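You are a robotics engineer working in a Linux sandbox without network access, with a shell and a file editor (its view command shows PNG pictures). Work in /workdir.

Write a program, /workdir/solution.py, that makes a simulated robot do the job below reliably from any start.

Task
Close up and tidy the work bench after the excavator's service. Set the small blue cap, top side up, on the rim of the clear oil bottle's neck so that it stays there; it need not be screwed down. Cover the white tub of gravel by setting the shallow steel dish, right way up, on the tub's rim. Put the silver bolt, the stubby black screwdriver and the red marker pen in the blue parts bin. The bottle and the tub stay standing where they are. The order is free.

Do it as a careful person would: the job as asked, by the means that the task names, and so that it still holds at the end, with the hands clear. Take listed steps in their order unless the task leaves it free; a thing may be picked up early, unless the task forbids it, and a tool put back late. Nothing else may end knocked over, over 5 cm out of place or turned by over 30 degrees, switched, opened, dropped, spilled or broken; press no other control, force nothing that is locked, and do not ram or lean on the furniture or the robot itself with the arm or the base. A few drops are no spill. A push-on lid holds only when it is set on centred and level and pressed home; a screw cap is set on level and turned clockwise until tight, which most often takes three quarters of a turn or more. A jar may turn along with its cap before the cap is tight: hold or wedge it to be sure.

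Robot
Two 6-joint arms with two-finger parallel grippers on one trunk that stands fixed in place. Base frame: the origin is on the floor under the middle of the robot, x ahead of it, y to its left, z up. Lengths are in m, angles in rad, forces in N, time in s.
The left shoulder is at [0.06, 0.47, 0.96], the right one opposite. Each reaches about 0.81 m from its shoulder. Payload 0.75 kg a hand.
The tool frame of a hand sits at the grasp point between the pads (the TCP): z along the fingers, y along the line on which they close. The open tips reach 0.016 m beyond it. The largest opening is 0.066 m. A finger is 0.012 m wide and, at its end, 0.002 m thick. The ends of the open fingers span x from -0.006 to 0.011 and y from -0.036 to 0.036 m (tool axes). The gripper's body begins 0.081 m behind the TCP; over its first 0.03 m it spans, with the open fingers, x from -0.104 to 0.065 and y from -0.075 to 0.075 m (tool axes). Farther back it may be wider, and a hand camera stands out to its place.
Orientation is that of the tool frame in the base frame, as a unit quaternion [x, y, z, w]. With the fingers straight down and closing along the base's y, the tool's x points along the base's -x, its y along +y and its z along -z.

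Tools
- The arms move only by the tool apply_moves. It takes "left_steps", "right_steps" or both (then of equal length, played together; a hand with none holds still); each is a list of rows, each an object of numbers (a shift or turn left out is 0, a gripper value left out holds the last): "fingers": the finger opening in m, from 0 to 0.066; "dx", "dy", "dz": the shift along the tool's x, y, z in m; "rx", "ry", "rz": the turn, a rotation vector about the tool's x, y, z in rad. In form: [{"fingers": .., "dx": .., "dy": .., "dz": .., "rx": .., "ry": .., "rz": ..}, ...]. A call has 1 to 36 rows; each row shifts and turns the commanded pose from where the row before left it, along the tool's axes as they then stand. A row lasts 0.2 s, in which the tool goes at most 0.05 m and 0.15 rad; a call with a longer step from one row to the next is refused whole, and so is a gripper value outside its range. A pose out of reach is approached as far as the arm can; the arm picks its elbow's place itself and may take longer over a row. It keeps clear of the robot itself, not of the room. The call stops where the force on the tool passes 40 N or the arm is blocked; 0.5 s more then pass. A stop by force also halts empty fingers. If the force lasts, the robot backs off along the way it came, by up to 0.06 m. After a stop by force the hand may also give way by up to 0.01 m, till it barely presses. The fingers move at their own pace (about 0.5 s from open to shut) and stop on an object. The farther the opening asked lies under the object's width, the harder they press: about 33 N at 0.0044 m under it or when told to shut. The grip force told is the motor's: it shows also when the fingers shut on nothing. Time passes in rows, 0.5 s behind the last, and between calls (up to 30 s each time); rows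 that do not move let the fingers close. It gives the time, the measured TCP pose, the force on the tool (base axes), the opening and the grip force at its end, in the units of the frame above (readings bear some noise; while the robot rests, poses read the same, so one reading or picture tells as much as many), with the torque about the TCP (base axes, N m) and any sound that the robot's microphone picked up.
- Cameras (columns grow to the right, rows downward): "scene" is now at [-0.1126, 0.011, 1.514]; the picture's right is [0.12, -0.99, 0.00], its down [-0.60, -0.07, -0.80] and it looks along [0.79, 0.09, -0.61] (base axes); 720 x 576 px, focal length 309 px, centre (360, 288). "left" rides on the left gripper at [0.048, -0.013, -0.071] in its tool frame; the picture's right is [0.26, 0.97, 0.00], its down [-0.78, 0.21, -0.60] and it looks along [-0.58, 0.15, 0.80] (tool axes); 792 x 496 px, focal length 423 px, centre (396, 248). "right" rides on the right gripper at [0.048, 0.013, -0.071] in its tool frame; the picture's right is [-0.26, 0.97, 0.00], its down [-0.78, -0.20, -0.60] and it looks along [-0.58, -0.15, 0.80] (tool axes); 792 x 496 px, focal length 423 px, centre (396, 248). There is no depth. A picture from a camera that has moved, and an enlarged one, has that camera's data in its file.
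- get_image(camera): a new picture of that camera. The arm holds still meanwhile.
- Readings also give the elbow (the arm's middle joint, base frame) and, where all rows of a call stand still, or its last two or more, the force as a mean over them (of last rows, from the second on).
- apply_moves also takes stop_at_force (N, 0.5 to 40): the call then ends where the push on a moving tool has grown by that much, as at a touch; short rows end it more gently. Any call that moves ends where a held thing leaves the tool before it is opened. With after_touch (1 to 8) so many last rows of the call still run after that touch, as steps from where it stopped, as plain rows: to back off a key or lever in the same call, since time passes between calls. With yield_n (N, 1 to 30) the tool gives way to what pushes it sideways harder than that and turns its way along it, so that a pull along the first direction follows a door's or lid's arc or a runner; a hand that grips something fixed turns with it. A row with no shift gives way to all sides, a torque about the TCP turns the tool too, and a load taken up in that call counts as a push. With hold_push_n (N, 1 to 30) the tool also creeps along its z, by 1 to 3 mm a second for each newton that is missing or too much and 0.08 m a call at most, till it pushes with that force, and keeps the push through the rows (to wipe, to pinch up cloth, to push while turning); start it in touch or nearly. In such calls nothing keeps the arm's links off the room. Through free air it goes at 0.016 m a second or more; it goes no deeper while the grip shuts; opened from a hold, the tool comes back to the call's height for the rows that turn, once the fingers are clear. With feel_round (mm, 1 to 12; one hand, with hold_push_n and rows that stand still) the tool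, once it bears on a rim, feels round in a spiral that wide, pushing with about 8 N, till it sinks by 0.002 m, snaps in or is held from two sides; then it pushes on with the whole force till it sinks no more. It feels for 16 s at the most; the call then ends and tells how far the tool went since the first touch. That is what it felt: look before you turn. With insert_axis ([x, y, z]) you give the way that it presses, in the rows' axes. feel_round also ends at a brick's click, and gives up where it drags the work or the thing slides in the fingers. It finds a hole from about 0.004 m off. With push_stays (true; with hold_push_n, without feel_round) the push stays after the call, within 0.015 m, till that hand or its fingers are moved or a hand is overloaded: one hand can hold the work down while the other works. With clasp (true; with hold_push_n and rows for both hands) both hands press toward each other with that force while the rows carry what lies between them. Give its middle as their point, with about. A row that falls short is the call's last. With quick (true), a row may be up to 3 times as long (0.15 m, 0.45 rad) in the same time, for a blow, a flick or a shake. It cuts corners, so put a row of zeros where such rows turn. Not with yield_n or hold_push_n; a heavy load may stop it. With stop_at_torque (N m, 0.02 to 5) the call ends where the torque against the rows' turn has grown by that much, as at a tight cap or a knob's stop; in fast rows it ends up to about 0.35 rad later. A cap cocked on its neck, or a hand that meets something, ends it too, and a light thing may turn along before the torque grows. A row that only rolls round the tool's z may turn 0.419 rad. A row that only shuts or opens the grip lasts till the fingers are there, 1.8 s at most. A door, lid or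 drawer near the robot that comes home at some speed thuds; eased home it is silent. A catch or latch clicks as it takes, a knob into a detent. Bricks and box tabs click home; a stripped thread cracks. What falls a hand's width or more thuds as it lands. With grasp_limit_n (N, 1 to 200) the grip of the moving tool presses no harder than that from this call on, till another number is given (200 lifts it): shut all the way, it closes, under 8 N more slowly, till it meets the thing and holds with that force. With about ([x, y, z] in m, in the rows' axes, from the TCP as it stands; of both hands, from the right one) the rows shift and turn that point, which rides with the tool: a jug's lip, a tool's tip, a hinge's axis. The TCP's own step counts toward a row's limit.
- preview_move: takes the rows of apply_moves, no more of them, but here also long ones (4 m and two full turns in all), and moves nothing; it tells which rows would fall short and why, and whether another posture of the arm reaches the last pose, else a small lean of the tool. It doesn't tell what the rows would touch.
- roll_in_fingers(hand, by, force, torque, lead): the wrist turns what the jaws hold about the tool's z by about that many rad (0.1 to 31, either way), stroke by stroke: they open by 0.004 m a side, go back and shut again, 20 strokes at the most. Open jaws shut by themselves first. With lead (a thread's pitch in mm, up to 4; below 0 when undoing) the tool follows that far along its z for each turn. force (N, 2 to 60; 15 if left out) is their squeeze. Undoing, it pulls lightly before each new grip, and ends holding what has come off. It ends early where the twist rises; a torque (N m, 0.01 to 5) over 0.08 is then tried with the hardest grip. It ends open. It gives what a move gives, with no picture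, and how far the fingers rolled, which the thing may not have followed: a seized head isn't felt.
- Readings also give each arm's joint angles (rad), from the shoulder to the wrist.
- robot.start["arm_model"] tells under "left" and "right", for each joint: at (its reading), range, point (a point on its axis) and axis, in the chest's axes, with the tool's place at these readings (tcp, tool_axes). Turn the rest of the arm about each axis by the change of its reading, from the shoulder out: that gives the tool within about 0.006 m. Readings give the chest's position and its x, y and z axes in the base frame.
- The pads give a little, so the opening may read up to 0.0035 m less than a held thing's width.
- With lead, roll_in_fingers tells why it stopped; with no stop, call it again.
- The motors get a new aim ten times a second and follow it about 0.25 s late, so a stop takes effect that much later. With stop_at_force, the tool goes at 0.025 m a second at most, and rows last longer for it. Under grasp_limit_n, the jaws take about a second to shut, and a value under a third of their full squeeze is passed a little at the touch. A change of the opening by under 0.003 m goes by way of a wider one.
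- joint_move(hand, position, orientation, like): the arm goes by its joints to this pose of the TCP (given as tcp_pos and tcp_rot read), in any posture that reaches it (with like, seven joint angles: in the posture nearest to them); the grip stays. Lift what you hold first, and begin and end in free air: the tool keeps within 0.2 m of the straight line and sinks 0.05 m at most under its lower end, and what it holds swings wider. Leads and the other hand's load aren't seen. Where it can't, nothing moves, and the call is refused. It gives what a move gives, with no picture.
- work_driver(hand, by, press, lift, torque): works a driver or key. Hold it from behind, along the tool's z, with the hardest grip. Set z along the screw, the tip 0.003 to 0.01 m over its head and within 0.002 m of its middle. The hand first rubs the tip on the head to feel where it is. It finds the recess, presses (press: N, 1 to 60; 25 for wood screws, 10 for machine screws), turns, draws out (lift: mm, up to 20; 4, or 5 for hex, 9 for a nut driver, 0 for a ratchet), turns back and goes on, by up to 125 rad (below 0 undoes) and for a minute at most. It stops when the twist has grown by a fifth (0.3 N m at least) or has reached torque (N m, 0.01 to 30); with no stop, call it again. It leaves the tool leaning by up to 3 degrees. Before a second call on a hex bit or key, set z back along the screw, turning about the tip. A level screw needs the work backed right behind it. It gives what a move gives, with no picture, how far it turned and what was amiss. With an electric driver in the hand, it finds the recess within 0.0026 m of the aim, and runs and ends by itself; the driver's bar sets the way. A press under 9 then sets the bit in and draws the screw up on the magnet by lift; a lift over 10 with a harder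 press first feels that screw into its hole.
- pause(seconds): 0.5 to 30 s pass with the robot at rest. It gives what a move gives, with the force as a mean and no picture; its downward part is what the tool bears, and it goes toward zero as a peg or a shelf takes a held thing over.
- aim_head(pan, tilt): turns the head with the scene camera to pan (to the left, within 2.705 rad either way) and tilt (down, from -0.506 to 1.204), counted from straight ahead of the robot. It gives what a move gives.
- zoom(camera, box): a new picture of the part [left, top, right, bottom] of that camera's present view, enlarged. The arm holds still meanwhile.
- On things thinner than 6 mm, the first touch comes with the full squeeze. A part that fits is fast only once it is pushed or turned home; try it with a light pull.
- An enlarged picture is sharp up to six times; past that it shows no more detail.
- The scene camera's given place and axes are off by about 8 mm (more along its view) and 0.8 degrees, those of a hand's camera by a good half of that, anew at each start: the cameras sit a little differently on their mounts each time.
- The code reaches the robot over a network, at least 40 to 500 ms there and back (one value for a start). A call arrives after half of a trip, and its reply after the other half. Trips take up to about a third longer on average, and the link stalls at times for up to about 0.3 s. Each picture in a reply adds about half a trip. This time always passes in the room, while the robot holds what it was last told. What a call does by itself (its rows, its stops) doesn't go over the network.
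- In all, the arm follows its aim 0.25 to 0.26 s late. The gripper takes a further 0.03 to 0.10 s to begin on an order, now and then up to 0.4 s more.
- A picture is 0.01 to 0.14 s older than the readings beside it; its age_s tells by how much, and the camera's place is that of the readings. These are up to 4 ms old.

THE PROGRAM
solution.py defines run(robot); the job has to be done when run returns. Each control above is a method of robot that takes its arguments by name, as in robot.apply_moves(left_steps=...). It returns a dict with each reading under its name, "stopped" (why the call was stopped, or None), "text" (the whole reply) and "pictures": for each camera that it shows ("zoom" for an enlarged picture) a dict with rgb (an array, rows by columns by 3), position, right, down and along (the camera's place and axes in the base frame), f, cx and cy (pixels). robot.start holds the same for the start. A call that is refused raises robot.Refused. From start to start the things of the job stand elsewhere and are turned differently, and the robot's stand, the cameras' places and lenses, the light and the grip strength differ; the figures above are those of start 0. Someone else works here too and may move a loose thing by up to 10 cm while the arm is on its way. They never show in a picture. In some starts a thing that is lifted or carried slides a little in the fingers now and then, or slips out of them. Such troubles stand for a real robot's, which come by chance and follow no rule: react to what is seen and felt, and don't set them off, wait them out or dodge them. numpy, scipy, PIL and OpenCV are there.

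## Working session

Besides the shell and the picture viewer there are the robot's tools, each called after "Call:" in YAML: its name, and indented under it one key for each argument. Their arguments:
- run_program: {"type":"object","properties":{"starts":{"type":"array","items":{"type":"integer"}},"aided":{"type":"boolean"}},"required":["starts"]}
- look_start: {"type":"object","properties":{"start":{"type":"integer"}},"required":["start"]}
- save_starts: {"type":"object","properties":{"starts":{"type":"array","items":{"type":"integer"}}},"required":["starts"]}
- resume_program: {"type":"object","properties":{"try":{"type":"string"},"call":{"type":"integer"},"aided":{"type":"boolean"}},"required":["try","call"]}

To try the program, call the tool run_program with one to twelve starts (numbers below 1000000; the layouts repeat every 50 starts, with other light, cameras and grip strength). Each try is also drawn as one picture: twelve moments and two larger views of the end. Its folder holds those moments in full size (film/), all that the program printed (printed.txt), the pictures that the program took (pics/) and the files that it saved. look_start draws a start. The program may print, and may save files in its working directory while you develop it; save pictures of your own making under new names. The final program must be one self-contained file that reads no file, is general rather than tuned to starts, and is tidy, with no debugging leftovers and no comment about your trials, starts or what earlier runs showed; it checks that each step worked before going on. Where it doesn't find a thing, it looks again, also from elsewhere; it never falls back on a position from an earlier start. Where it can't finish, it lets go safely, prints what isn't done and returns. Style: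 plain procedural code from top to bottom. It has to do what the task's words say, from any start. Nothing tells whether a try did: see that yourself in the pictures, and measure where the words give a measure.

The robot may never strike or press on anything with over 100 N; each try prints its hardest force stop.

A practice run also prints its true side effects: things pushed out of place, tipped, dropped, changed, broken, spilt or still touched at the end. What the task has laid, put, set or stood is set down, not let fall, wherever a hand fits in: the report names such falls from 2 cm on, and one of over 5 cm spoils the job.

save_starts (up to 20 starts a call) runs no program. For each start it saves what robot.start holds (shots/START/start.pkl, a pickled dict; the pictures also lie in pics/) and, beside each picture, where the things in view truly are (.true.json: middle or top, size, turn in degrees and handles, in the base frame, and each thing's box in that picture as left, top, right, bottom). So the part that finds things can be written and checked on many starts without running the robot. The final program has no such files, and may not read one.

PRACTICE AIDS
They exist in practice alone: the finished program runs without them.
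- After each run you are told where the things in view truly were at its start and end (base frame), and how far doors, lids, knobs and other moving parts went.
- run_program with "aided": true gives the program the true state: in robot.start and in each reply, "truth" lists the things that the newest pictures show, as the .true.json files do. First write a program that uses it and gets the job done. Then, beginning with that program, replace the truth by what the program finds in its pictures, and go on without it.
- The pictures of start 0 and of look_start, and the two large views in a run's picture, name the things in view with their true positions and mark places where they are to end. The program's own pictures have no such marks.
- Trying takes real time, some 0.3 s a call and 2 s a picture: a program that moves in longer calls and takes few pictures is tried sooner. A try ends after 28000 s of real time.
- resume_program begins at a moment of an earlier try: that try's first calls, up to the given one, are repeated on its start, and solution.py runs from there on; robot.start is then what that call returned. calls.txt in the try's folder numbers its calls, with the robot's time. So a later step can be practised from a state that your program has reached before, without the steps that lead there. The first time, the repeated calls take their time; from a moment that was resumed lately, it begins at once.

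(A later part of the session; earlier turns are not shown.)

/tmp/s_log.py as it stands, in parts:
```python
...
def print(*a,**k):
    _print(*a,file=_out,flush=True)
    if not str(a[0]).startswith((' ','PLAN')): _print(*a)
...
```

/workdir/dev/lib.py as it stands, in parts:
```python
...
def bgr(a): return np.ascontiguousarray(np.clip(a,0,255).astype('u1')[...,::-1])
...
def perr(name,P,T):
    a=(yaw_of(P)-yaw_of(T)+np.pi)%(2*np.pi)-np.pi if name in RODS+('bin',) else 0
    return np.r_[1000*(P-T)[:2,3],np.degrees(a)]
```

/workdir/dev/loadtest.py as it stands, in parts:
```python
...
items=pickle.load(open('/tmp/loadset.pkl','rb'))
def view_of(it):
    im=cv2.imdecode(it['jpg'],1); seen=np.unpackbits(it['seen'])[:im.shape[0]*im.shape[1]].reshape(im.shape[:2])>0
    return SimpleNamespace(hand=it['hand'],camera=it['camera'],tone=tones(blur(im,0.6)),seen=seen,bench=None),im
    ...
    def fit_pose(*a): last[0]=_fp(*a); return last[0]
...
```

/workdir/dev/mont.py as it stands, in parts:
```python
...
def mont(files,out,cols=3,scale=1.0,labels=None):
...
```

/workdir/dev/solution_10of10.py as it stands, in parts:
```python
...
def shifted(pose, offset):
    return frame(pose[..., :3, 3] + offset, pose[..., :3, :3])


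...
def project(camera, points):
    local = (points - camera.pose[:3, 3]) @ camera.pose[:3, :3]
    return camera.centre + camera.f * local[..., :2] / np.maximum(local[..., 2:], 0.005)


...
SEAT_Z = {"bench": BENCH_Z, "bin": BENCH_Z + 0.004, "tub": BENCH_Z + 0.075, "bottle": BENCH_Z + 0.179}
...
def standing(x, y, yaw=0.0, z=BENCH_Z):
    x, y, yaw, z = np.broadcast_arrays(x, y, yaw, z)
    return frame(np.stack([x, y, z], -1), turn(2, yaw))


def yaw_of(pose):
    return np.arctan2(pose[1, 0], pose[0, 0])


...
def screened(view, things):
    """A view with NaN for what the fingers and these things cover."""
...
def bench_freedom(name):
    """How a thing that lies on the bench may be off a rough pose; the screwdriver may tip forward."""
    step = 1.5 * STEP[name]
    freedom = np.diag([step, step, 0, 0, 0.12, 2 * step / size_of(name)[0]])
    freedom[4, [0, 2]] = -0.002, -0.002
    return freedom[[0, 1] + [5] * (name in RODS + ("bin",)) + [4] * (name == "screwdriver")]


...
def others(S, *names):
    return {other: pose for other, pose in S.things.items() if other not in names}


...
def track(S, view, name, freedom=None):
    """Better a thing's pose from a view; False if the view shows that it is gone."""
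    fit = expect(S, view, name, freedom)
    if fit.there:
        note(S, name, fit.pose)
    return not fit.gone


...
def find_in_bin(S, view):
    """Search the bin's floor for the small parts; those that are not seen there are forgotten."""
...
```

View /workdir/view/m.png

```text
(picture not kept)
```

```bash
cd /workdir && cat parts/p4_find.py
```

```text
# ---------------------------------------------------------------- finding things in pictures

# A paint tells how the tones change toward the inside of an outline, and whether the other way counts too.
PAINTS = {"blue": (0, 1, 0, 0), "hole": (0, -1, 0, 0), "red": (0, -0.5, -0.5, 0), "amber": (0, -2, 0, 0),
          "dark": (-1, -2, 0, 0), "bright": (1, 0, 0, 0), "pale": (0.7, -3, 0, 0),
          "line": (1, 0, 0, 1), "inner": (1, 0, 0, 1), "outer": (1, 0, 0, 1)}


def turned(name, paint, *rings):
    """A convex part of a thing, spanned by rings round its axis."""
    points = np.concatenate([ring(name, 48, *size) for size in rings])
    return SimpleNamespace(paint=paint, solid=len(rings) > 1, points=points)


def slab(paint, *levels):
    """A convex part of a thing, spanned by rectangles: height, x from and to, y from and to."""
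    points = np.array([(x, y, level[0]) for level in levels for x in level[1:3] for y in level[3:]])
    return SimpleNamespace(paint=paint, solid=len(levels) > 1, points=points)


PARTS = {
    "cap": [turned("cap", "blue", (0, 0.0167), (0.0155, 0.0167), (0.016, 0.0161)),
            turned("cap", "line", (0.0151, 0.0162))],
    "bottle": [turned("bottle", "amber", (0, 0.0287), (0.004, 0.0337), (0.1304, 0.0337), (0.1643, 0.0155)),
               turned("bottle", "blue", (0.1706, 0.0169), (0.1721, 0.0169)), turned("bottle", "hole", (0.172, 0.0136))],
    "neck": [turned("neck", "blue", (-0.0174, 0.0169), (-0.0159, 0.0169)), turned("neck", "hole", (-0.016, 0.0136))],
    "dish": [turned("dish", "line", (0.0413, 0.0749)), turned("dish", "inner", (0.012, 0.0639)),
             turned("dish", "outer", (0, 0.05), (0.004, 0.058), (0.012, 0.0648), (0.0413, 0.0749))],
    "tub": [turned("tub", "pale", (0, 0.0501), (0.0856, 0.0579)), turned("tub", "line", (0.0856, 0.0577))],
    "marker": [turned("marker", "bright", (-0.0586, 0.0084), (0.0193, 0.0084)),
               turned("marker", "red", (0.0217, 0.0091), (0.0675, 0.0085)),
               turned("marker", "red", (-0.0664, 0.0083), (-0.0586, 0.0084))],
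    "screwdriver": [turned("screwdriver", "dark", (-0.0482, 0.004), (-0.0435, 0.015, 0.07), (-0.0394, 0.0172, 0.07),
                           (-0.019, 0.0165, 0.07), (-0.005, 0.012, 0.1)),
                    turned("screwdriver", "dark", (-0.007, 0.012, 0.1), (0.001, 0.0133, 0.1), (0.003, 0.011)),
                    turned("screwdriver", "bright", (0.004, 0.002), (0.033, 0.002)),
                    turned("screwdriver", "dark", (0.033, 0.0028), (0.043, 0.0027), (0.048, 0.001))],
    "bolt": [turned("bolt", "bright", (-0.024, 0.0042, 0, 0.0014), (0.0261, 0.0035)),
             slab("bright", (0.0169, -0.029, -0.0228, -0.005, 0.005)),
             turned("bolt", None, (-0.029, 0.009, 0, 0.002), (-0.0228, 0.009, 0, 0.002))],
    "bin": [slab("blue", (0, -0.112, 0.114, -0.071, 0.071), (0.0655, -0.112, 0.118, -0.071, 0.071)),
            slab("blue", (0, -0.112, -0.11, -0.071, 0.071), (0.124, -0.114, -0.112, -0.074, 0.074)),
            slab("blue", (0, -0.112, 0.114, 0.062, 0.071), (0.124, -0.114, 0.117, 0.066, 0.074)),
            slab("blue", (0, -0.112, 0.114, -0.071, -0.062), (0.124, -0.114, 0.117, -0.074, -0.066))]}
# The step of the search for each thing, and the score from which it counts as seen.
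STEP = {"cap": 0.004, "bottle": 0.005, "neck": 0.004, "dish": 0.005, "tub": 0.005, "marker": 0.006,
        "screwdriver": 0.006, "bolt": 0.004, "bin": 0.012}
SEEN_FROM = {"cap": 0.6, "bottle": 0.55, "neck": 0.7, "dish": 0.5, "tub": 0.55, "marker": 0.7,
             "screwdriver": 0.6, "bolt": 0.56, "bin": 0.66}
CLEAR_EDGE, CHANCE_SCORE = 0.06, 0.35


def size_of(name):
    return np.ptp(surface_points(name), axis=0)


def outline(name, eye, count):
    """Some points, outward normals and paints along the outlines that a thing shows to an eye, in its own axes."""
    gaze, spacing = unit(-eye), np.pi * size_of(name)[:2].mean() / count
    across = unit(np.cross(gaze, [0.6, 0.8, 0] if abs(gaze[2]) > 0.5 else UP))
    shown = []
    for part in PARTS[name]:
        rays = part.points - eye
        flat = rays @ np.c_[across, np.cross(gaze, across)] * length(eye) / np.maximum(rays @ gaze, 0.005)[:, None]
        order = cv2.convexHull(flat.astype(np.float32), returnPoints=False)[:, 0]
        order = np.r_[order, order[0]]
        way = np.r_[0, np.cumsum(length(np.diff(flat[order], axis=0)))]
        marks = np.arange(min(spacing, way[-1]) / 2, way[-1], spacing)
        sides = unit(np.cross(rays[order[1:]], rays[order[:-1]]))
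        points = np.stack([np.interp(marks, way, values) for values in part.points[order].T], -1)
        shown.append(SimpleNamespace(paint=part.paint, solid=part.solid, sides=sides, distance=length(rays.mean(0)),
                                     points=points, normals=sides[np.searchsorted(way, marks) - 1]))
    samples = []
    for a in (part for part in shown if part.paint):
        # A vessel's inner lines show only through its opening, its first part, and the outer ones only beside it.
        beyond = ((a.points - eye) @ shown[0].sides.T).max(1)
        keep = {"inner": beyond < 0, "outer": beyond > 0.002}.get(a.paint, np.ones(len(beyond), bool))
        for b in shown:
            if a is not b and a.solid and b.solid and (b.distance < a.distance or b.paint == a.paint):
                keep &= ((a.points - eye) @ b.sides.T).max(1) > -0.0003
        samples.append((a.points[keep], a.normals[keep], np.repeat(a.paint, keep.sum())))
    return [np.concatenate(values) for values in zip(*samples)]


def sight(S, shot):
    """A shot made ready for the search: its tones and the tone of the bare bench."""
    view = SimpleNamespace(hand=shot.hand, camera=true_camera(S, shot), tone=tones(blur(shot.rgb, 0.6)),
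                           seen=shot.seen, bench=None)
    bench = tones_at(screened(view, {}), cell_points(S.map, 8 * np.argwhere(S.map.bare[::8, ::8])[:, ::-1]))
    bench = bench[np.isfinite(bench[:, 0])]
    view.bench = np.median(bench, 0) if len(bench) > 20 else None
    return view


def screened(view, things):
    """A view with NaN for what the fingers and these things cover."""
    seen = view.seen.copy()
    for name, pose in things.items():
        for part in PARTS[name]:
            seen &= ~outline_mask(view.camera, carry(pose, part.points), seen.shape, 2)
    return SimpleNamespace(**{**vars(view), "seen": seen, "tone": np.where(seen[..., None], view.tone, np.nan)})


def tones_at(view, points):
    pixels = project(view.camera, points).astype(np.float32).reshape(-1, 2)
    padded = np.resize(pixels, (len(pixels) // 1000 + 1, 1000, 2))
    found = cv2.remap(view.tone, padded, None, cv2.INTER_LINEAR, borderValue=(np.nan,) * 3)
    return found.reshape(-1, 3)[:len(pixels)].reshape(points.shape)


def eye_of(view, poses):
    return carry(np.linalg.inv(poses), view.camera.pose[None, :3, 3])[..., 0, :]


def edge_maps(tone, paint, spread=2):
    """For each of twelve directions, how clear an edge of a paint faces that way within some pixels."""
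    down, right = (np.nan_to_num(-2.5 * slope) for slope in np.gradient(blur(tone @ np.float32(paint[:3]), 0.6)))
    size = np.hypot(down, right) + 1e-6
    clearness = size / (0.5 * size + 0.5 * cv2.dilate(size, np.ones((4 * spread + 1,) * 2)) + CLEAR_EDGE)
    maps = np.full((12, tone.shape[0] + 2, tone.shape[1] + 2), np.nan, np.float16)
    for layer, (x, y, _) in zip(maps, np.float32(heading(np.arange(12) * np.pi / 6))):
        facing = (x * right + y * down) / size
        facing = np.square(np.square(facing if paint[3] else excess(facing)))
        widened = cv2.dilate(clearness * facing, np.ones((2 * spread - 1,) * 2))
        layer[1:-1, 1:-1] = np.where(np.isnan(tone[..., 0]), np.nan, blur(widened, 0.5 * spread))
    return maps


def likely_places(view, name, places, count):
    """The places at which something of a thing's main colour stands out most from what is round it."""
    levels = places[:, None] + np.array([[0.5], [0.8]]) * size_of(name)[2] * UP
    around = levels[:, :1] + 0.9 * size_of(name)[1] * heading(np.arange(12) * np.pi / 6)
    paint = np.float32(PAINTS[PARTS[name][0].paint][:3])
    inside, outside = tones_at(view, levels) @ paint, tones_at(view, around) @ paint
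    stands_out = np.median(np.nan_to_num(np.fmax(*inside.T)[:, None] - outside, nan=0.1), 1)
    return places[np.argsort(-stands_out)[:count]]


def rough_poses(view, name, places, count):
    """The few poses, with the thing lying at one of some places, that agree best with a picture."""
    step, size = STEP[name], size_of(name)
    places = places[np.isfinite(tones_at(view, places[:, None] + np.array([[0], [size[2]]]) * UP)).any((1, 2))]
    if len(places) == 0:
        return []
    yaws = np.arange(0, 2 * np.pi, 3 * step / size[0]) if name in RODS + ("bin",) else np.zeros(1)
    if len(yaws) > 1:
        places = likely_places(view, name, places, 60000 // len(yaws))
    poses = standing(*places[:, :2].T[..., None], yaws, places[:, 2:]).reshape(-1, 4, 4)
    poses = poses @ standing(-PARTS[name][0].points[:, 0].mean(), 0, 0, 0)
    eyes, scores = eye_of(view, poses), np.zeros(len(poses))
    scale = min(1, 3.5 * np.median(length(eyes)) / (step * view.camera.f))
    tone = cv2.resize(view.tone, None, fx=scale, fy=scale, interpolation=cv2.INTER_AREA)
    kinds = sorted({PAINTS[part.paint] for part in PARTS[name] if part.paint})
    maps = np.array([edge_maps(tone, kind) for kind in kinds])
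    groups = np.round(3 * unit(eyes)) @ [1, 8, 64]
    for group in np.unique(groups):
        alike = groups == group
        points, normals, paints = outline(name, eyes[alike].mean(0), 36)
        on, off = (scale * project(view.camera, carry(poses[alike], p)) for p in (points, points + 0.001 * normals))
        facing = np.round(np.arctan2(*np.moveaxis(off - on, -1, 0)[::-1]) * 6 / np.pi).astype(int) % 12
        columns, rows = np.moveaxis(np.clip(on + 1 + scale / 2, 0, np.array(maps.shape[:1:-1]) - 1).astype(int), -1, 0)
        edges = maps[[kinds.index(PAINTS[paint]) for paint in paints], facing, rows, columns]
        scores[alike] = np.nan_to_num(np.float32(edges), nan=0.2).mean(1)
    best, marks = [], carry(poses, np.array([[0, 0, 0], [size[0] / 4, 0, 0]]))
    while len(best) < count and scores.max() > 0:
        best.append(poses[scores.argmax()])
        scores[length(marks - marks[scores.argmax()]).max(1) < 2.5 * step] = 0
    return best


def moved(pose, twists):
    """A pose shifted and turned in its own axes."""
    return pose @ frame(twists[..., :3], rotation(twists[..., 3:]))


def edge_profiles(view, name, pose, reach):
    """The outline of a thing, and how clear an edge of the right kind is at each distance from it."""
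    eye = eye_of(view, pose)
    points, normals, paints = outline(name, eye, 100)
    paints = np.float32([PAINTS[paint] for paint in paints])
    width = max(STEP[name] / 7, 0.9 * length(eye) / view.camera.f)
    offsets = np.arange(-int(3 * reach / width), int(3 * reach / width) + 1) * width / 3
    values = (tones_at(view, carry(pose, points + offsets[:, None, None] * normals)) * paints[:, :3]).sum(-1)
    change = -gaussian_filter1d(values, 3, axis=0, order=1, truncate=2.5) * 3 * np.sqrt(2 * np.pi)
    strength = excess(change) + paints[:, 3] * excess(-change)
    return points, normals, offsets, strength / (0.5 * strength + 0.5 * np.fmax.reduce(strength) + CLEAR_EDGE)


def fit_pose(view, name, pose, freedom):
    """The pose near a guess whose outline lies best on a picture's edges, with its score and the share in sight.

    The rows of freedom are the largest shifts and turns tried, in the thing's axes."""
    reach = np.abs(freedom[:, :3]).max() + 2 * STEP[name]
    for span in (1.0, 0.4):
        points, normals, offsets, profiles = edge_profiles(view, name, pose, reach)
        effects = freedom @ np.c_[normals, np.cross(points, normals)].T
        filled, seen = np.nan_to_num(profiles), np.isfinite(profiles[len(offsets) // 2])

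        def cost(numbers):
            place = np.clip((numbers @ effects - offsets[0]) / (offsets[1] - offsets[0]), 0, len(offsets) - 1.001)
            below, samples = place.astype(int), np.arange(len(points))
            values = filled[below, samples] * (1 - place % 1) + filled[below + 1, samples] * (place % 1)
            return 0.004 * (numbers ** 2).sum(1) - values @ seen / max(seen.sum(), 10)

        high = np.full(len(freedom), span)
        numbers = search(cost, np.r_[random_tries(-high, high, 600), [0 * high]], -high, high, 8, 3)[0]
        best = minimize(lambda tried: cost(tried[None])[0], numbers, method="SLSQP",
                        options={"eps": 0.002, "ftol": 1e-6})
        pose, total = moved(pose, best.x @ freedom), best.fun
    around = tones_at(view, carry(pose, points + (0.001 + 2 * STEP[name]) * normals)[seen])
    return SimpleNamespace(pose=pose, score=-total, share=seen.mean(), merit=seen.mean() * (-total - CHANCE_SCORE),
                           on_bench=bench_share(view, around))


def bench_share(view, tone):
    """The share of some tones that are the bench's, in light or shade."""
    tone = tone[np.isfinite(tone[:, 0])]
    if view.bench is None or len(tone) == 0:
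        return 1.0
    return np.mean((np.abs(tone - view.bench) < [0.65, 0.16, 0.08]).all(1))


def bench_freedom(name):
    """How a thing that lies on the bench may be off a rough pose; the screwdriver may tip forward."""
    step = 1.5 * STEP[name]
    freedom = np.diag([step, step, 0, 0, 0.12, 2 * step / size_of(name)[0]])
    freedom[4, [0, 2]] = -0.002, -0.002
    return freedom[[0, 1] + [5] * (name in RODS + ("bin",)) + [4] * (name == "screwdriver")]


def turn_bin_round(view, pose, former):
    """The bin's pose with its x toward the end whose wall has the label and the gap, which are not blue."""
    ends = sorted([pose, pose @ standing(0, 0, np.pi, 0)], key=lambda end: -end[:3, 0] @ former[:3, 0])
    wall = block((0.114, 0.114, 1), (-0.055, 0.055, 12), (0.03, 0.115, 12))
    blues = np.array([tones_at(view, carry(end, wall))[:, 1] for end in ends])
    not_blue = np.sum(blues[:, np.isfinite(blues).all(0)] < 0.17 + (0.17 if view.bench is None else view.bench[1]), 1)
    return ends[int(not_blue[1] > not_blue[0] + 3)]
```

```bash
cd /workdir && cat dev/trace.py | head -90; cat dev/dbg.py; ls dev; ls runs | wc -l; ls runs/*/log.pkl | wc -l; nproc; grep -n "def tones" -A12 parts/p2_cam.py
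```

```text
TN={'lid':'cap','bottle of hydraulic oil':'bottle','steel parts dish':'dish','tub of model gravel':'tub','marker pen':'marker','parts bin':'bin','stubby screwdriver':'screwdriver','bolt':'bolt'}
import sys as _sys
_G=SimpleNamespace(robot=None,S=None)
def _t(name):
    t=_G.robot.truth.get([k for k,v in TN.items() if v==name][0]) if name in TN.values() else None
    return t
def _tr(name):
    t=_t(name)
    return '' if not t else 'T[%s %.3f %.3f %.3f yaw %d tilt %d @%d]'%(name,*t['centre'],t['yaw'],t['tilt'],t.get('call',0))
def _err(name,pose):
    t=_t(name)
    if not t: return 'at %s'%pose[:3,3].round(3)
    c=carry(pose,np.array([[0,0,AXIS_HEIGHT.get(name) or size_of(name)[2]/2]]))[0]
    a=(np.degrees(np.arctan2(pose[1,0],pose[0,0]))-t['yaw']+(90 if name=='bin' else 0)+180)%360-180 if name in RODS+('bin',) else 0
    return 'err %s yaw %.0f tilt %.0f/%d'%(((c-t['centre'])*1000).round(1),a,np.degrees(np.arccos(np.clip(pose[2,2],-1,1))),t['tilt'])
_out=open('trace.txt','w'); _print=print
def print(*a,**k):
    _print(*a,file=_out,flush=True)
    if not str(a[0]).startswith((' ','PLAN')): _print(*a)
def _p(*a): print('  %4d'%_G.robot.n,*a)
def _wrap(fn,after=None,before=None):
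    f=globals()[fn]
    def g(*a,**k):
        if before: before(*a,**k)
        r=f(*a,**k)
        if after: after(r,*a,**k)
        return r
    globals()[fn]=g
def _caller():
    f=_sys._getframe(2); names=[]
    while f and len(names)<3:
        if f.f_code.co_name not in('g','<lambda>','look','_caller','<listcomp>'): names.append(f.f_code.co_name)
        f=f.f_back
    return '<'.join(names[:2])
def _tag(r,S,hand):
    _G.robot.log[-1][1]['tag']=_caller(); _G.robot.log[-1][1]['state']=pickle.dumps(dict(things=S.things,calibration=S.calibration,load=S.load))
def _tag2(r,S,name):
    _G.robot.log[-1][1]['tag']='glance '+name; _G.robot.log[-1][1]['seen']=cv2.imencode('.png',r.seen.astype('u1'))[1]
_wrap('glance',_tag2)
def _held(r,S,plan):
    _p('held',plan.name,_err(plan.name,true_tool(S,plan.hand)@np.linalg.inv(plan.hold)),'gap',finger_gap(S,plan.hand))
_wrap('check_load',lambda r,S,plan:plan.name in RODS and _held(r,S,plan))
def _keep(S,*a,**k):
    _G.S=S; _G.robot.states[_G.robot.n]=pickle.dumps({k:v for k,v in vars(S).items() if k not in('robot','map','scene','ties','fingertips','reply')})
_wrap('hand_shot',_tag)
_wrap('expect',lambda r,S,view,name,*a:(view.hand or view.seen.shape[1]<1000 or not r.there or r.score<SEEN_FROM[name]) and _p('expect',name,view.hand,'sc %.2f sh %.2f'%(r.score,r.share),'there' if r.there else 'GONE' if r.gone else 'hidden',_err(name,r.pose)))
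_f0=find
def find(S,views,name,places,good,*a):
    fits=[]
    def g2(fit): fits.append(fit); return good(fit)
    r=_f0(S,views,name,places,g2,*a); fits.sort(key=lambda f:-f.merit)
    _p('find',name,len(views),views[0].hand if views else '',_err(name,S.things[name]) if r else 'NOT FOUND '+_tr(name),' | '.join('%.2f/%.2f/%.1f%s'%(f.score,f.share,f.on_bench,'*'*int(good(f))) for f in fits[:3]))
    return r
_wrap('find_on_rim',lambda r,S,view,name:_p('on rim',name,_err(name,S.things[name]) if name in S.things else 'NOT FOUND',is_done(S,name),_tr(name),_tr(GOALS[name])))
_fp=fit_pose
def fit_pose(view,name,pose,freedom):
    r=_fp(view,name,pose,freedom); _G.fit=r
    if name=='neck': _p('neck sc %.2f sh %.2f'%(r.score,r.share),((r.pose-pose)[:3,3]*1000).round(1))
    return r
_wrap('see_load',lambda r,S,view,plan:_p('load',plan.name,r[1],'sc %.2f sh %.2f'%(_G.fit.score,_G.fit.share),_err(plan.name,r[0]),'gap',finger_gap(S,plan.hand),(np.linalg.inv(plan.hold)[:3,3]*1000).round(1)))
_wrap('lower',lambda r,S,hand,h,*a:_p('lower left %.1f'%(r*1000),_tr(_G.name),_tr(GOALS[_G.name]) if S.load.size else ''))
def _aim(r,S,hand,target,point,*a):
    e=(carry(tool_at(hand,at_height(hand,true_joints(S,hand),target[2,3])),point[None])-carry(target,point[None]))[0,:2]
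    _p('aim',(e*1000).round(1),'above %.1f'%(1000*(true_tool(S,hand)-target)[2,3]))
_wrap('take_aim',_aim)
def _plan(r,S,name):
    _G.name=name; print('PLAN',_G.robot.n,name,r.hand,r.goal,'%.1f'%r.cost,r.numbers.round(2),_tr(name))
_wrap('choose_transfer',_plan)
_wrap('plan_placing',lambda r,S,plan:plan.goal in('bin','bench') and _p('placing',plan.numbers[5:11].round(3),'fall %.0f'%(1000*fall_height(plan.name,plan.goal,plan.target))))
_wrap('let_go',lambda r,S,plan:_p('let go',_tr(plan.name),_tr(GOALS.get(plan.name))))
_wrap('check_grip',None,lambda S,plan:GRIPS[plan.name].width[0]<finger_gap(S,plan.hand)<GRIPS[plan.name].width[1] or _p('gap',finger_gap(S,plan.hand),_tr(plan.name)))
_wrap('move_to',lambda r,S,hand,q,*a:miss(S,hand,q)>0.012 and _p('miss %.0f'%(1000*miss(S,hand,q))))
_wrap('survey',lambda r,S,*a:(_keep(S),_p('survey',[n for n in GOALS if is_done(S,n)],'missing',[n for n in TN.values() if n not in S.things],'cpu %.0f'%time.process_time(),'MB',__import__('resource').getrusage(0).ru_maxrss//1024,'t',S.reply['time'])))
_run=run
def run(robot):
    _G.robot=Logged(robot); _G.robot.states={}
    try: _run(_G.robot)
    finally:
        _G.robot.save(); pickle.dump(_G.robot.states,open('states.pkl','wb'))
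        if _G.S: pickle.dump(_G.S.calibration,open('cal.pkl','wb'))
_wrap('plan_slide',lambda r,S,shift:_p('SLIDE plan',r.hand,'%.1f'%r.cost,r.shift.round(3)))
_wrap('make_room',lambda r,S,name,cost:_p('ROOM',name,'%.1f'%cost,r,_tr('bin')))
import pickle, time
class Logged:
    def __init__(s,robot):
        s._r=robot; s.start=robot.start; s.Refused=robot.Refused; s.log=[('start',{},s.pack(robot.start))]; s.truth={}; s.n=0; s.pic=2
        for t in robot.start.get('truth') or []: s.truth[t['name']]=t
    def __getattr__(s,name):
        def f(**kw):
            r=getattr(s._r,name)(**kw); s.n+=1
            for t in r.get('truth') or []: s.truth[t['name']]=dict(t,call=s.n)
            s.log.append((name,kw,s.pack(r)))
            if r.get('stopped') or 'out of reach' in r['text']: print('   !! call',s.n,r.get('stopped'),[l for l in r['text'].split('\n') if 'reach' in l])
            return r
        return f
    def pack(s,r):
        e={k:v for k,v in r.items() if k!='pictures'}
        e['pictures']={c:dict(p,rgb=cv2.imencode('.jpg',p['rgb'],[cv2.IMWRITE_JPEG_QUALITY,97,cv2.IMWRITE_JPEG_SAMPLING_FACTOR,cv2.IMWRITE_JPEG_SAMPLING_FACTOR_444])[1]) for c,p in r.get('pictures',{}).items()}
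        return e
    def save(s): pickle.dump(s.log,open('log.pkl','wb'))
np.set_printoptions(suppress=True,linewidth=200,precision=4)
base.py
benchset.py
benchtest.py
binset.py
bintest.py
build.sh
cache.py
capdrift.py
d1.py
dbg.py
dense.py
dishhold.py
dishscene.py
drop.py
e2.py
e3.py
e4.py
e5.py
e6.py
e7.py
exp_lift.py
far.py
far2.py
fliptest.py
force.py
grasptest.py
griptest.py
insp.py
jt.py
judge.py
kin.py
lib.py
loadset.py
loadtest.py
loadview.py
mem.py
mont.py
moved.py
near.py
notes.sh
pics.py
plan_all.py
profile.py
reg.py
replan.py
rim.py
rimtest.py
sceneset.py
scenetest.py
shapefit.py
slides.py
slips.py
solution_10of10.py
stops.py
sub.py
t1.py
t2.py
t2.sh
t2s.py
t2v.py
t3.py
t4.py
t5.py
t6.py
t7.py
t8.py
t9.py
tags.py
tr.py
trace.py
truth.py
v1.py
v2.py
v3.py
v4.py
wall.py
238
159
2
150:def tones(rgb):
151-    """Brightness, blue against red and green against both, on a log scale."""
152-    red, green, blue = np.moveaxis(np.log(rgb + 4.0), -1, 0)
153-    return np.stack([(red + green + blue) / 3, blue - red, green - (red + blue) / 2], -1)
154-
155-
156-def bench_grain(view):
157-    """The mottling of the bare bench top in a view, and where the bench is bare."""
158-    tone = tones(blur(view.rgb, 1.0))
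159-    light = blur(tone[..., 0], 1.5)
160-    smooth = view.seen & (np.hypot(*np.gradient(light)) < 0.02)
161-    greyish = smooth & (light > np.log(55)) & (np.abs(tone[..., 1] - 0.17) < 0.28)
162-    if greyish.sum() < 2000:
```

```bash
cd /workdir && cat dev/binset.py dev/bintest.py; grep -h "find bolt 1 left" runs/037_start96/trace.txt;  grep -h "find marker 1 left" runs/037_start147/trace.txt; echo; python3 - <<'E'
import glob,re,collections,numpy as np
pos=collections.defaultdict(list);neg=collections.defaultdict(list)
for f in sorted(glob.glob('/workdir/runs/0[23]*/trace.txt')):
    for l in open(f):
        m=re.match(r' +\d+ find (marker|bolt|screwdriver) 1 (left|right) (.*)',l)
        if not m: continue
        s=re.findall(r'(\d\.\d\d)/(\d\.\d\d)/',l)
        if not s: continue
        sc=max([float(a) for a,b in s if float(b)>0.3] or [0])
        (neg if 'NOT' in l else pos)[m[1]].append(sc)
for k in pos: print(k,len(pos[k]),np.sort(pos[k])[:12],len(neg[k]),np.sort(neg[k])[-12:])
E
```

```text
exec(open('/workdir/dev/lib.py').read())
items=[]
for d in sorted(glob.glob('/workdir/runs/01[3-9]_*/log.pkl')+glob.glob('/workdir/runs/02*/log.pkl')):
    run=d.split('/')[-2]+'/'
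    try: L=load(run)
    except Exception: continue
    T={}; first=None
    for k,e in enumerate(L):
        T.update(truth_things(e[2].get('truth') or []))
        if str(e[1].get('tag')).startswith('inspect'):
            st=pickle.loads(e[1]['state']); S=SimpleNamespace(**st)
            if 'bin' not in st['things'] or e[1]['camera']!='left': continue
            shot=shot_at(S,L,k); cam=true_camera(S,shot)
            if length(project(cam,S.things['bin'][None,:3,3])[0]-cam.centre)>250: continue
            items.append(dict(run=run,k=k,hand=shot.hand,jpg=list(e[2]['pictures'].values())[0]['rgb'],seen=np.packbits(shot.seen),camera=cam,things=S.things,truth=dict(T)))
pickle.dump(items,open('/tmp/binset.pkl','wb')); print(len(items))
exec(open('/workdir/dev/loadtest.py').read().split("if __name__")[0].replace('loadset','binset'))
if len(sys.argv)>1: exec(sys.argv[1])
_f=find; R={r:([],[]) for r in RODS}
for i,it in enumerate(items):
    TS=SimpleNamespace(things=it['truth']); inside=[r for r in RODS if support(TS,r)=='bin']
    if len(inside)<2 or (len(inside)==2 and i%2): continue
    view,im=view_of(it); S=SimpleNamespace(things={k:v for k,v in it['things'].items() if k not in RODS or k in inside}); track(S,view,'bin'); ref=(S.things['bin']-it['truth']['bin'])[:2,3]
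    def find(S,views,name,places,good,*a):
        fits=[]
        def g(fit):
            ok=name in inside and length((fit.pose-it['truth'][name])[:2,3]-ref)<0.012
            if fit.share>0.3: fits.append((ok,fit.score))
            return ok and fit.share>0.3
        r=_f(S,views,name,places,g,*a); t=max([s for ok,s in fits if ok],default=0)
        if name in inside:
            R[name][0].append(t)
            if t<SEEN_FROM[name]: print(i,it['run'],it['k'],name,'%.2f'%t)
        else: R[name][1].append(max([s for ok,s in fits],default=0))
        return r
    find_in_bin(S,view)
for r,(a,b) in R.items(): print(r,len(a),'true',np.sort(a)[:8].round(2),np.median(a).round(2),'absent',np.sort(b)[::-1][:5].round(2))
   176 find bolt 1 left NOT FOUND T[bolt 0.626 0.329 0.924 yaw 100 tilt 76 @176] 0.49/1.00/0.2 | 0.49/1.00/0.3 | 0.48/1.00/0.3
   187 find bolt 1 left NOT FOUND T[bolt 0.626 0.329 0.924 yaw 100 tilt 76 @187] 0.59/0.88/0.0 | 0.56/0.90/0.0 | 0.56/0.91/0.0
   324 find bolt 1 left NOT FOUND T[bolt 0.626 0.329 0.924 yaw 100 tilt 76 @324] 0.57/0.91/0.0 | 0.56/0.94/0.0 | 0.54/0.97/0.0
   357 find bolt 1 left NOT FOUND T[bolt 0.626 0.329 0.924 yaw 100 tilt 76 @357] 0.58/0.89/0.0 | 0.58/0.89/0.0 | 0.58/0.89/0.0
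    81 find marker 1 left err [ 2.2 -1.2  1. ] yaw -0 tilt 0/54 0.76/1.00/0.4* | 0.76/1.00/0.4* | 0.66/1.00/0.4*
   130 find marker 1 left err [ 1.4 -0.8  1. ] yaw -0 tilt 0/54 0.68/1.00/0.4* | 0.68/1.00/0.4* | 0.56/1.00/0.4
   188 find marker 1 left NOT FOUND T[marker 0.630 0.207 0.912 yaw 127 tilt 54 @188] 0.54/1.00/0.5 | 0.54/1.00/0.5 | 0.42/1.00/0.6
   349 find marker 1 left NOT FOUND T[marker 0.630 0.207 0.912 yaw 127 tilt 54 @349] 0.69/1.00/0.4 | 0.58/1.00/0.4 | 0.49/1.00/0.3
   385 find marker 1 left NOT FOUND T[marker 0.630 0.207 0.912 yaw 127 tilt 54 @385] 0.70/1.00/0.3 | 0.60/1.00/0.3 | 0.53/0.99/0.3

marker 439 [0.63 0.64 0.65 0.67 0.67 0.68 0.68 0.69 0.7  0.7  0.7  0.7 ] 4 [0.41 0.54 0.69 0.7 ]
screwdriver 293 [0.56 0.69 0.7  0.73 0.73 0.73 0.75 0.76 0.76 0.76 0.77 0.77] 6 [0.38 0.41 0.42 0.43 0.44 0.45]
bolt 147 [0.59 0.59 0.6  0.6  0.6  0.6  0.62 0.63 0.63 0.63 0.64 0.64] 6 [0.46 0.49 0.57 0.58 0.59 0.61]
```

```bash
cd /workdir && cat dev/tr.py; for r in 037_start97 037_start93; do grep -n "dish" runs/$r/trace.txt | cut -c1-230 | tail -12; done; grep -n "T\[bin" runs/037_start96/trace.txt | cut -c1-200
```

```text
exec(open('/workdir/dev/lib.py').read())
run,hand,a,b=sys.argv[1],sys.argv[2],int(sys.argv[3]),int(sys.argv[4]); names=sys.argv[5].split(',')
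L=load(run)
for k in range(a,b+1):
    n,kw,e,last=L[k]
    tr={TN.get(t['name'],t['name']):t for t in e.get('truth') or []}
    print(k,n,e.get('time'),e.get(hand+'_tcp_pos'),e.get(hand+'_ft_force'),[(x[:6],tr[x]['centre'],tr[x]['yaw'],tr[x]['tilt']) for x in names if x in tr],[l for l in e['text'].split('\n') if 'heard' in l], 'STOP' if e.get('stopped') else '')
78:   187 expect dish right sc 0.59 sh 0.69 there err [-0.4 -2.9  0. ] yaw 0 tilt 0/0
80:   191 lower left 0.5 T[dish 0.622 0.017 0.921 yaw -179 tilt 0 @191] 
82:   193 expect dish right sc 0.52 sh 0.53 hidden err [4.8 6.7 0. ] yaw 0 tilt 0/0
83:   197 lower left -2.9 T[dish 0.622 0.017 0.921 yaw -179 tilt 0 @197] 
85:   202 load dish True sc 0.77 sh 0.39 err [ 6.1 13.4 -4. ] yaw 0 tilt 3/7 gap 0.003 [ 31.  -53.4  45.7]
86:   205 load dish True sc 0.73 sh 0.38 err [11.6  8.5 -5.8] yaw 0 tilt 3/8 gap 0.0032 [ 33.8 -52.2  45.4]
89:   212 lower left -1.1 T[dish 0.495 -0.169 1.019 yaw 142 tilt 7 @212] T[tub 0.508 -0.159 0.943 yaw -31 tilt 0 @212]
91:   216 lower left 29.4 T[dish 0.499 -0.166 1.006 yaw 145 tilt 9 @216] T[tub 0.508 -0.159 0.943 yaw -30 tilt 0 @216]
92:   218 let go T[dish 0.502 -0.165 0.996 yaw 145 tilt 0 @218] T[tub 0.508 -0.159 0.943 yaw -30 tilt 0 @218]
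93:   223 on rim dish err [ 2.5 -0.3 -0.4] yaw 0 tilt 1/0 True T[dish 0.502 -0.165 0.996 yaw 145 tilt 0 @223] T[tub 0.508 -0.159 0.943 yaw -30 tilt 0 @223]
95:   233 survey ['marker', 'screwdriver', 'bolt', 'dish'] missing [] cpu 61 MB 487 t 322.9
155:   370 survey ['marker', 'screwdriver', 'bolt', 'dish', 'cap'] missing [] cpu 71 MB 487 t 464.1
96:   221 expect dish left sc 0.69 sh 0.52 there err [ 0.9 -1.1  0. ] yaw 0 tilt 0/0
98:   226 lower left -0.5 T[dish 0.599 0.085 0.921 yaw -30 tilt 0 @226] 
100:   229 expect dish left sc 0.67 sh 0.42 there err [ 1.4 -0.9  0. ] yaw 0 tilt 0/0
101:   232 lower left 0.2 T[dish 0.599 0.085 0.921 yaw -30 tilt 0 @232] 
102:   235 load dish False sc 0.74 sh 0.18 err [ 6.  -2.1  1.7] yaw 0 tilt 2/7 gap 0.0056 [-29.7 -56.1  40.1]
103:   240 load dish True sc 0.74 sh 0.19 err [ 5.2 -6.9 -6.8] yaw 0 tilt 18/18 gap 0.0047 [-26.1 -55.6  56.9]
109:   246 lower left -5.6 T[dish 0.535 -0.092 1.010 yaw -66 tilt 8 @246] T[tub 0.540 -0.100 0.943 yaw -90 tilt 0 @246]
111:   250 lower left 19.8 T[dish 0.537 -0.093 0.996 yaw -66 tilt 0 @250] T[tub 0.540 -0.100 0.943 yaw -90 tilt 0 @250]
112:   253 let go T[dish 0.536 -0.093 0.996 yaw -66 tilt 0 @253] T[tub 0.540 -0.100 0.943 yaw -90 tilt 0 @253]
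113:   258 on rim dish err [ 2.7 -2.4 -2.7] yaw 0 tilt 1/0 True T[dish 0.536 -0.093 0.996 yaw -66 tilt 0 @258] T[tub 0.540 -0.100 0.943 yaw -90 tilt 0 @258]
115:   268 survey ['marker', 'screwdriver', 'bolt', 'dish'] missing [] cpu 84 MB 491 t 487.5
149:   337 survey ['marker', 'screwdriver', 'bolt', 'dish', 'cap'] missing [] cpu 93 MB 491 t 580.9
24:    69 lower left -1.0 T[marker 0.650 0.352 0.921 yaw 45 tilt 15 @69] T[bin 0.627 0.350 0.962 yaw 81 tilt 0 @69]
26:    72 lower left -0.1 T[marker 0.645 0.352 0.915 yaw 45 tilt 13 @72] T[bin 0.627 0.350 0.962 yaw 81 tilt 0 @72]
27:    74 let go T[marker 0.644 0.353 0.913 yaw 44 tilt 18 @74] T[bin 0.627 0.351 0.962 yaw 81 tilt 0 @74]
46:   119 lower left -3.9 T[screwdriver 0.667 0.332 0.935 yaw 112 tilt 15 @119] T[bin 0.627 0.351 0.962 yaw 81 tilt 0 @119]
48:   122 lower left -0.6 T[screwdriver 0.667 0.331 0.929 yaw 112 tilt 15 @122] T[bin 0.627 0.351 0.962 yaw 81 tilt 0 @122]
49:   124 let go T[screwdriver 0.671 0.333 0.925 yaw 113 tilt 24 @124] T[bin 0.623 0.349 0.962 yaw 81 tilt 0 @124]
68:   163 lower left -0.3 T[bolt 0.619 0.327 0.935 yaw 110 tilt 5 @163] T[bin 0.623 0.349 0.962 yaw 81 tilt 0 @163]
70:   169 lower left 1.4 T[bolt 0.622 0.329 0.928 yaw 111 tilt 4 @169] T[bin 0.623 0.349 0.962 yaw 81 tilt 0 @169]
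71:   171 let go T[bolt 0.626 0.329 0.924 yaw 100 tilt 76 @171] T[bin 0.620 0.348 0.962 yaw 81 tilt 0 @171]
```

```bash
cd /workdir && sed -i "s#glob.glob('/workdir/runs/01\[3-9\]_\*/log.pkl')+glob.glob('/workdir/runs/02\*/log.pkl')#glob.glob('/workdir/runs/02[6-9]*/log.pkl')+glob.glob('/workdir/runs/03*/log.pkl')#" dev/binset.py && time python3 dev/binset.py && grep -n "^RODS\|^GOALS" parts/*.py && (time python3 dev/bintest.py > /tmp/b1.txt &  python3 dev/bintest.py "RODS=('screwdriver','marker','bolt')" > /tmp/b2.txt; wait); cat /tmp/b1.txt /tmp/b2.txt
```

```text
256
parts/p3_shape.py:4:GOALS = {"marker": "bin", "screwdriver": "bin", "bolt": "bin", "dish": "tub", "cap": "bottle"}
parts/p3_shape.py:5:RODS = ("marker", "screwdriver", "bolt")
2 028_start115/ 172 marker 0.65
21 028_start121/ 220 marker 0.67
48 029_start130/ 179 marker 0.70
114 031_start161/ 222 marker 0.63
122 031_start188/ 129 marker 0.67
123 031_start188/ 177 marker 0.70
123 031_start188/ 177 bolt 0.00
132 031_start202/ 361 marker 0.65
160 033_start167/ 183 marker 0.64
160 033_start167/ 183 screwdriver 0.56
190 034_start178/ 181 bolt 0.00
216 037_start147/ 130 marker 0.68
217 037_start147/ 188 marker 0.54
218 037_start147/ 349 marker 0.69
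224 037_start90/ 121 marker 0.68
243 037_start96/ 176 bolt 0.36
244 037_start96/ 187 bolt 0.00
245 037_start96/ 324 bolt 0.00
246 037_start96/ 357 bolt 0.00
marker 130 true [0.54 0.63 0.64 0.65 0.65 0.67 0.67 0.68] 0.84 absent []
screwdriver 129 true [0.56 0.69 0.73 0.73 0.76 0.76 0.78 0.78] 0.85 absent [0.4]
bolt 89 true [0.   0.   0.   0.   0.   0.36 0.6  0.6 ] 0.73 absent [0.63 0.6  0.58 0.56 0.55]
2 028_start115/ 172 marker 0.65
21 028_start121/ 220 marker 0.69
114 031_start161/ 222 marker 0.63
122 031_start188/ 129 marker 0.66
123 031_start188/ 177 bolt 0.00
132 031_start202/ 361 marker 0.66
160 033_start167/ 183 screwdriver 0.54
160 033_start167/ 183 marker 0.64
190 034_start178/ 181 bolt 0.00
217 037_start147/ 188 marker 0.57
224 037_start90/ 121 marker 0.68
243 037_start96/ 176 bolt 0.36
244 037_start96/ 187 bolt 0.00
245 037_start96/ 324 bolt 0.00
246 037_start96/ 357 bolt 0.00
screwdriver 129 true [0.54 0.61 0.67 0.7  0.72 0.72 0.73 0.75] 0.83 absent [0.49]
marker 130 true [0.57 0.63 0.64 0.65 0.66 0.66 0.68 0.69] 0.85 absent []
bolt 89 true [0.   0.   0.   0.   0.   0.36 0.6  0.6 ] 0.73 absent [0.63 0.58 0.56 0.55 0.55]
real	0m12.689s
user	0m11.273s
sys	0m1.103s

real	4m33.440s
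user	4m18.450s
sys	0m10.892s
```

```bash
cd /workdir && python3 - <<'E'
exec(open('/workdir/dev/loadtest.py').read().split("if __name")[0].replace('loadset','binset'))
ims=[];labs=[]
for i in (123,190,243,244,245,246):
    it=items[i]; view,im=view_of(it)
    S=SimpleNamespace(things={k:v for k,v in it['things'].items()}); track(S,view,'bin'); ref=(S.things['bin']-it['truth']['bin'])[:3,3]
    T=shifted(it['truth']['bolt'],ref*[1,1,0])
    v=SimpleNamespace(**{**vars(view), "tone": view.tone - view.tone[..., 1:2] * np.float32([1, 0, 0])})
    find_in_bin(S,view)
    out=[]
    for scr in (others(S,'bolt','bin'),{}):
        c=screened(v,scr)
        for z in (SEAT_Z['bin'],SEAT_Z['bin']+0.01):
            g=standing(*T[:2,3],yaw_of(T),z)
            f=fit_pose(c,'bolt',g,bench_freedom('bolt')); out.append('%.2f/%.2f'%(f.score,f.share))
    print(i,it['run'],it['k'],'true z %.3f'%T[2,3],out, 'found err',perr('bolt',S.things['bolt'],T).round() if 'bolt' in S.things else None)
    px=project(view.camera,T[None,:3,3])[0].astype(int)
    ims.append(cv2.resize(bgr(im)[max(px[1]-70,0):px[1]+70,px[0]-70:px[0]+70],(420,420),interpolation=cv2.INTER_CUBIC));labs.append(str(i))
mont(ims,'/workdir/view/m.png',3,0.8,labs)
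E
```

```text
123 031_start188/ 177 true z 0.900 ['0.83/0.18', '0.75/0.17', '0.58/1.00', '0.54/1.00'] found err [-90. -78. 130.]
190 034_start178/ 181 true z 0.895 ['0.76/0.73', '0.73/0.74', '0.76/0.73', '0.73/0.74'] found err [ 52. -99. -55.]
243 037_start96/ 176 true z 0.901 ['0.54/0.56', '0.47/0.58', '0.43/1.00', '0.41/1.00'] found err [-118.  -13.  -19.]
244 037_start96/ 187 true z 0.901 ['0.52/0.63', '0.51/0.60', '0.49/1.00', '0.46/1.00'] found err None
245 037_start96/ 324 true z 0.901 ['0.58/0.60', '0.51/0.61', '0.52/1.00', '0.48/1.00'] found err None
246 037_start96/ 357 true z 0.901 ['0.54/0.62', '0.50/0.62', '0.50/1.00', '0.47/1.00'] found err None
```

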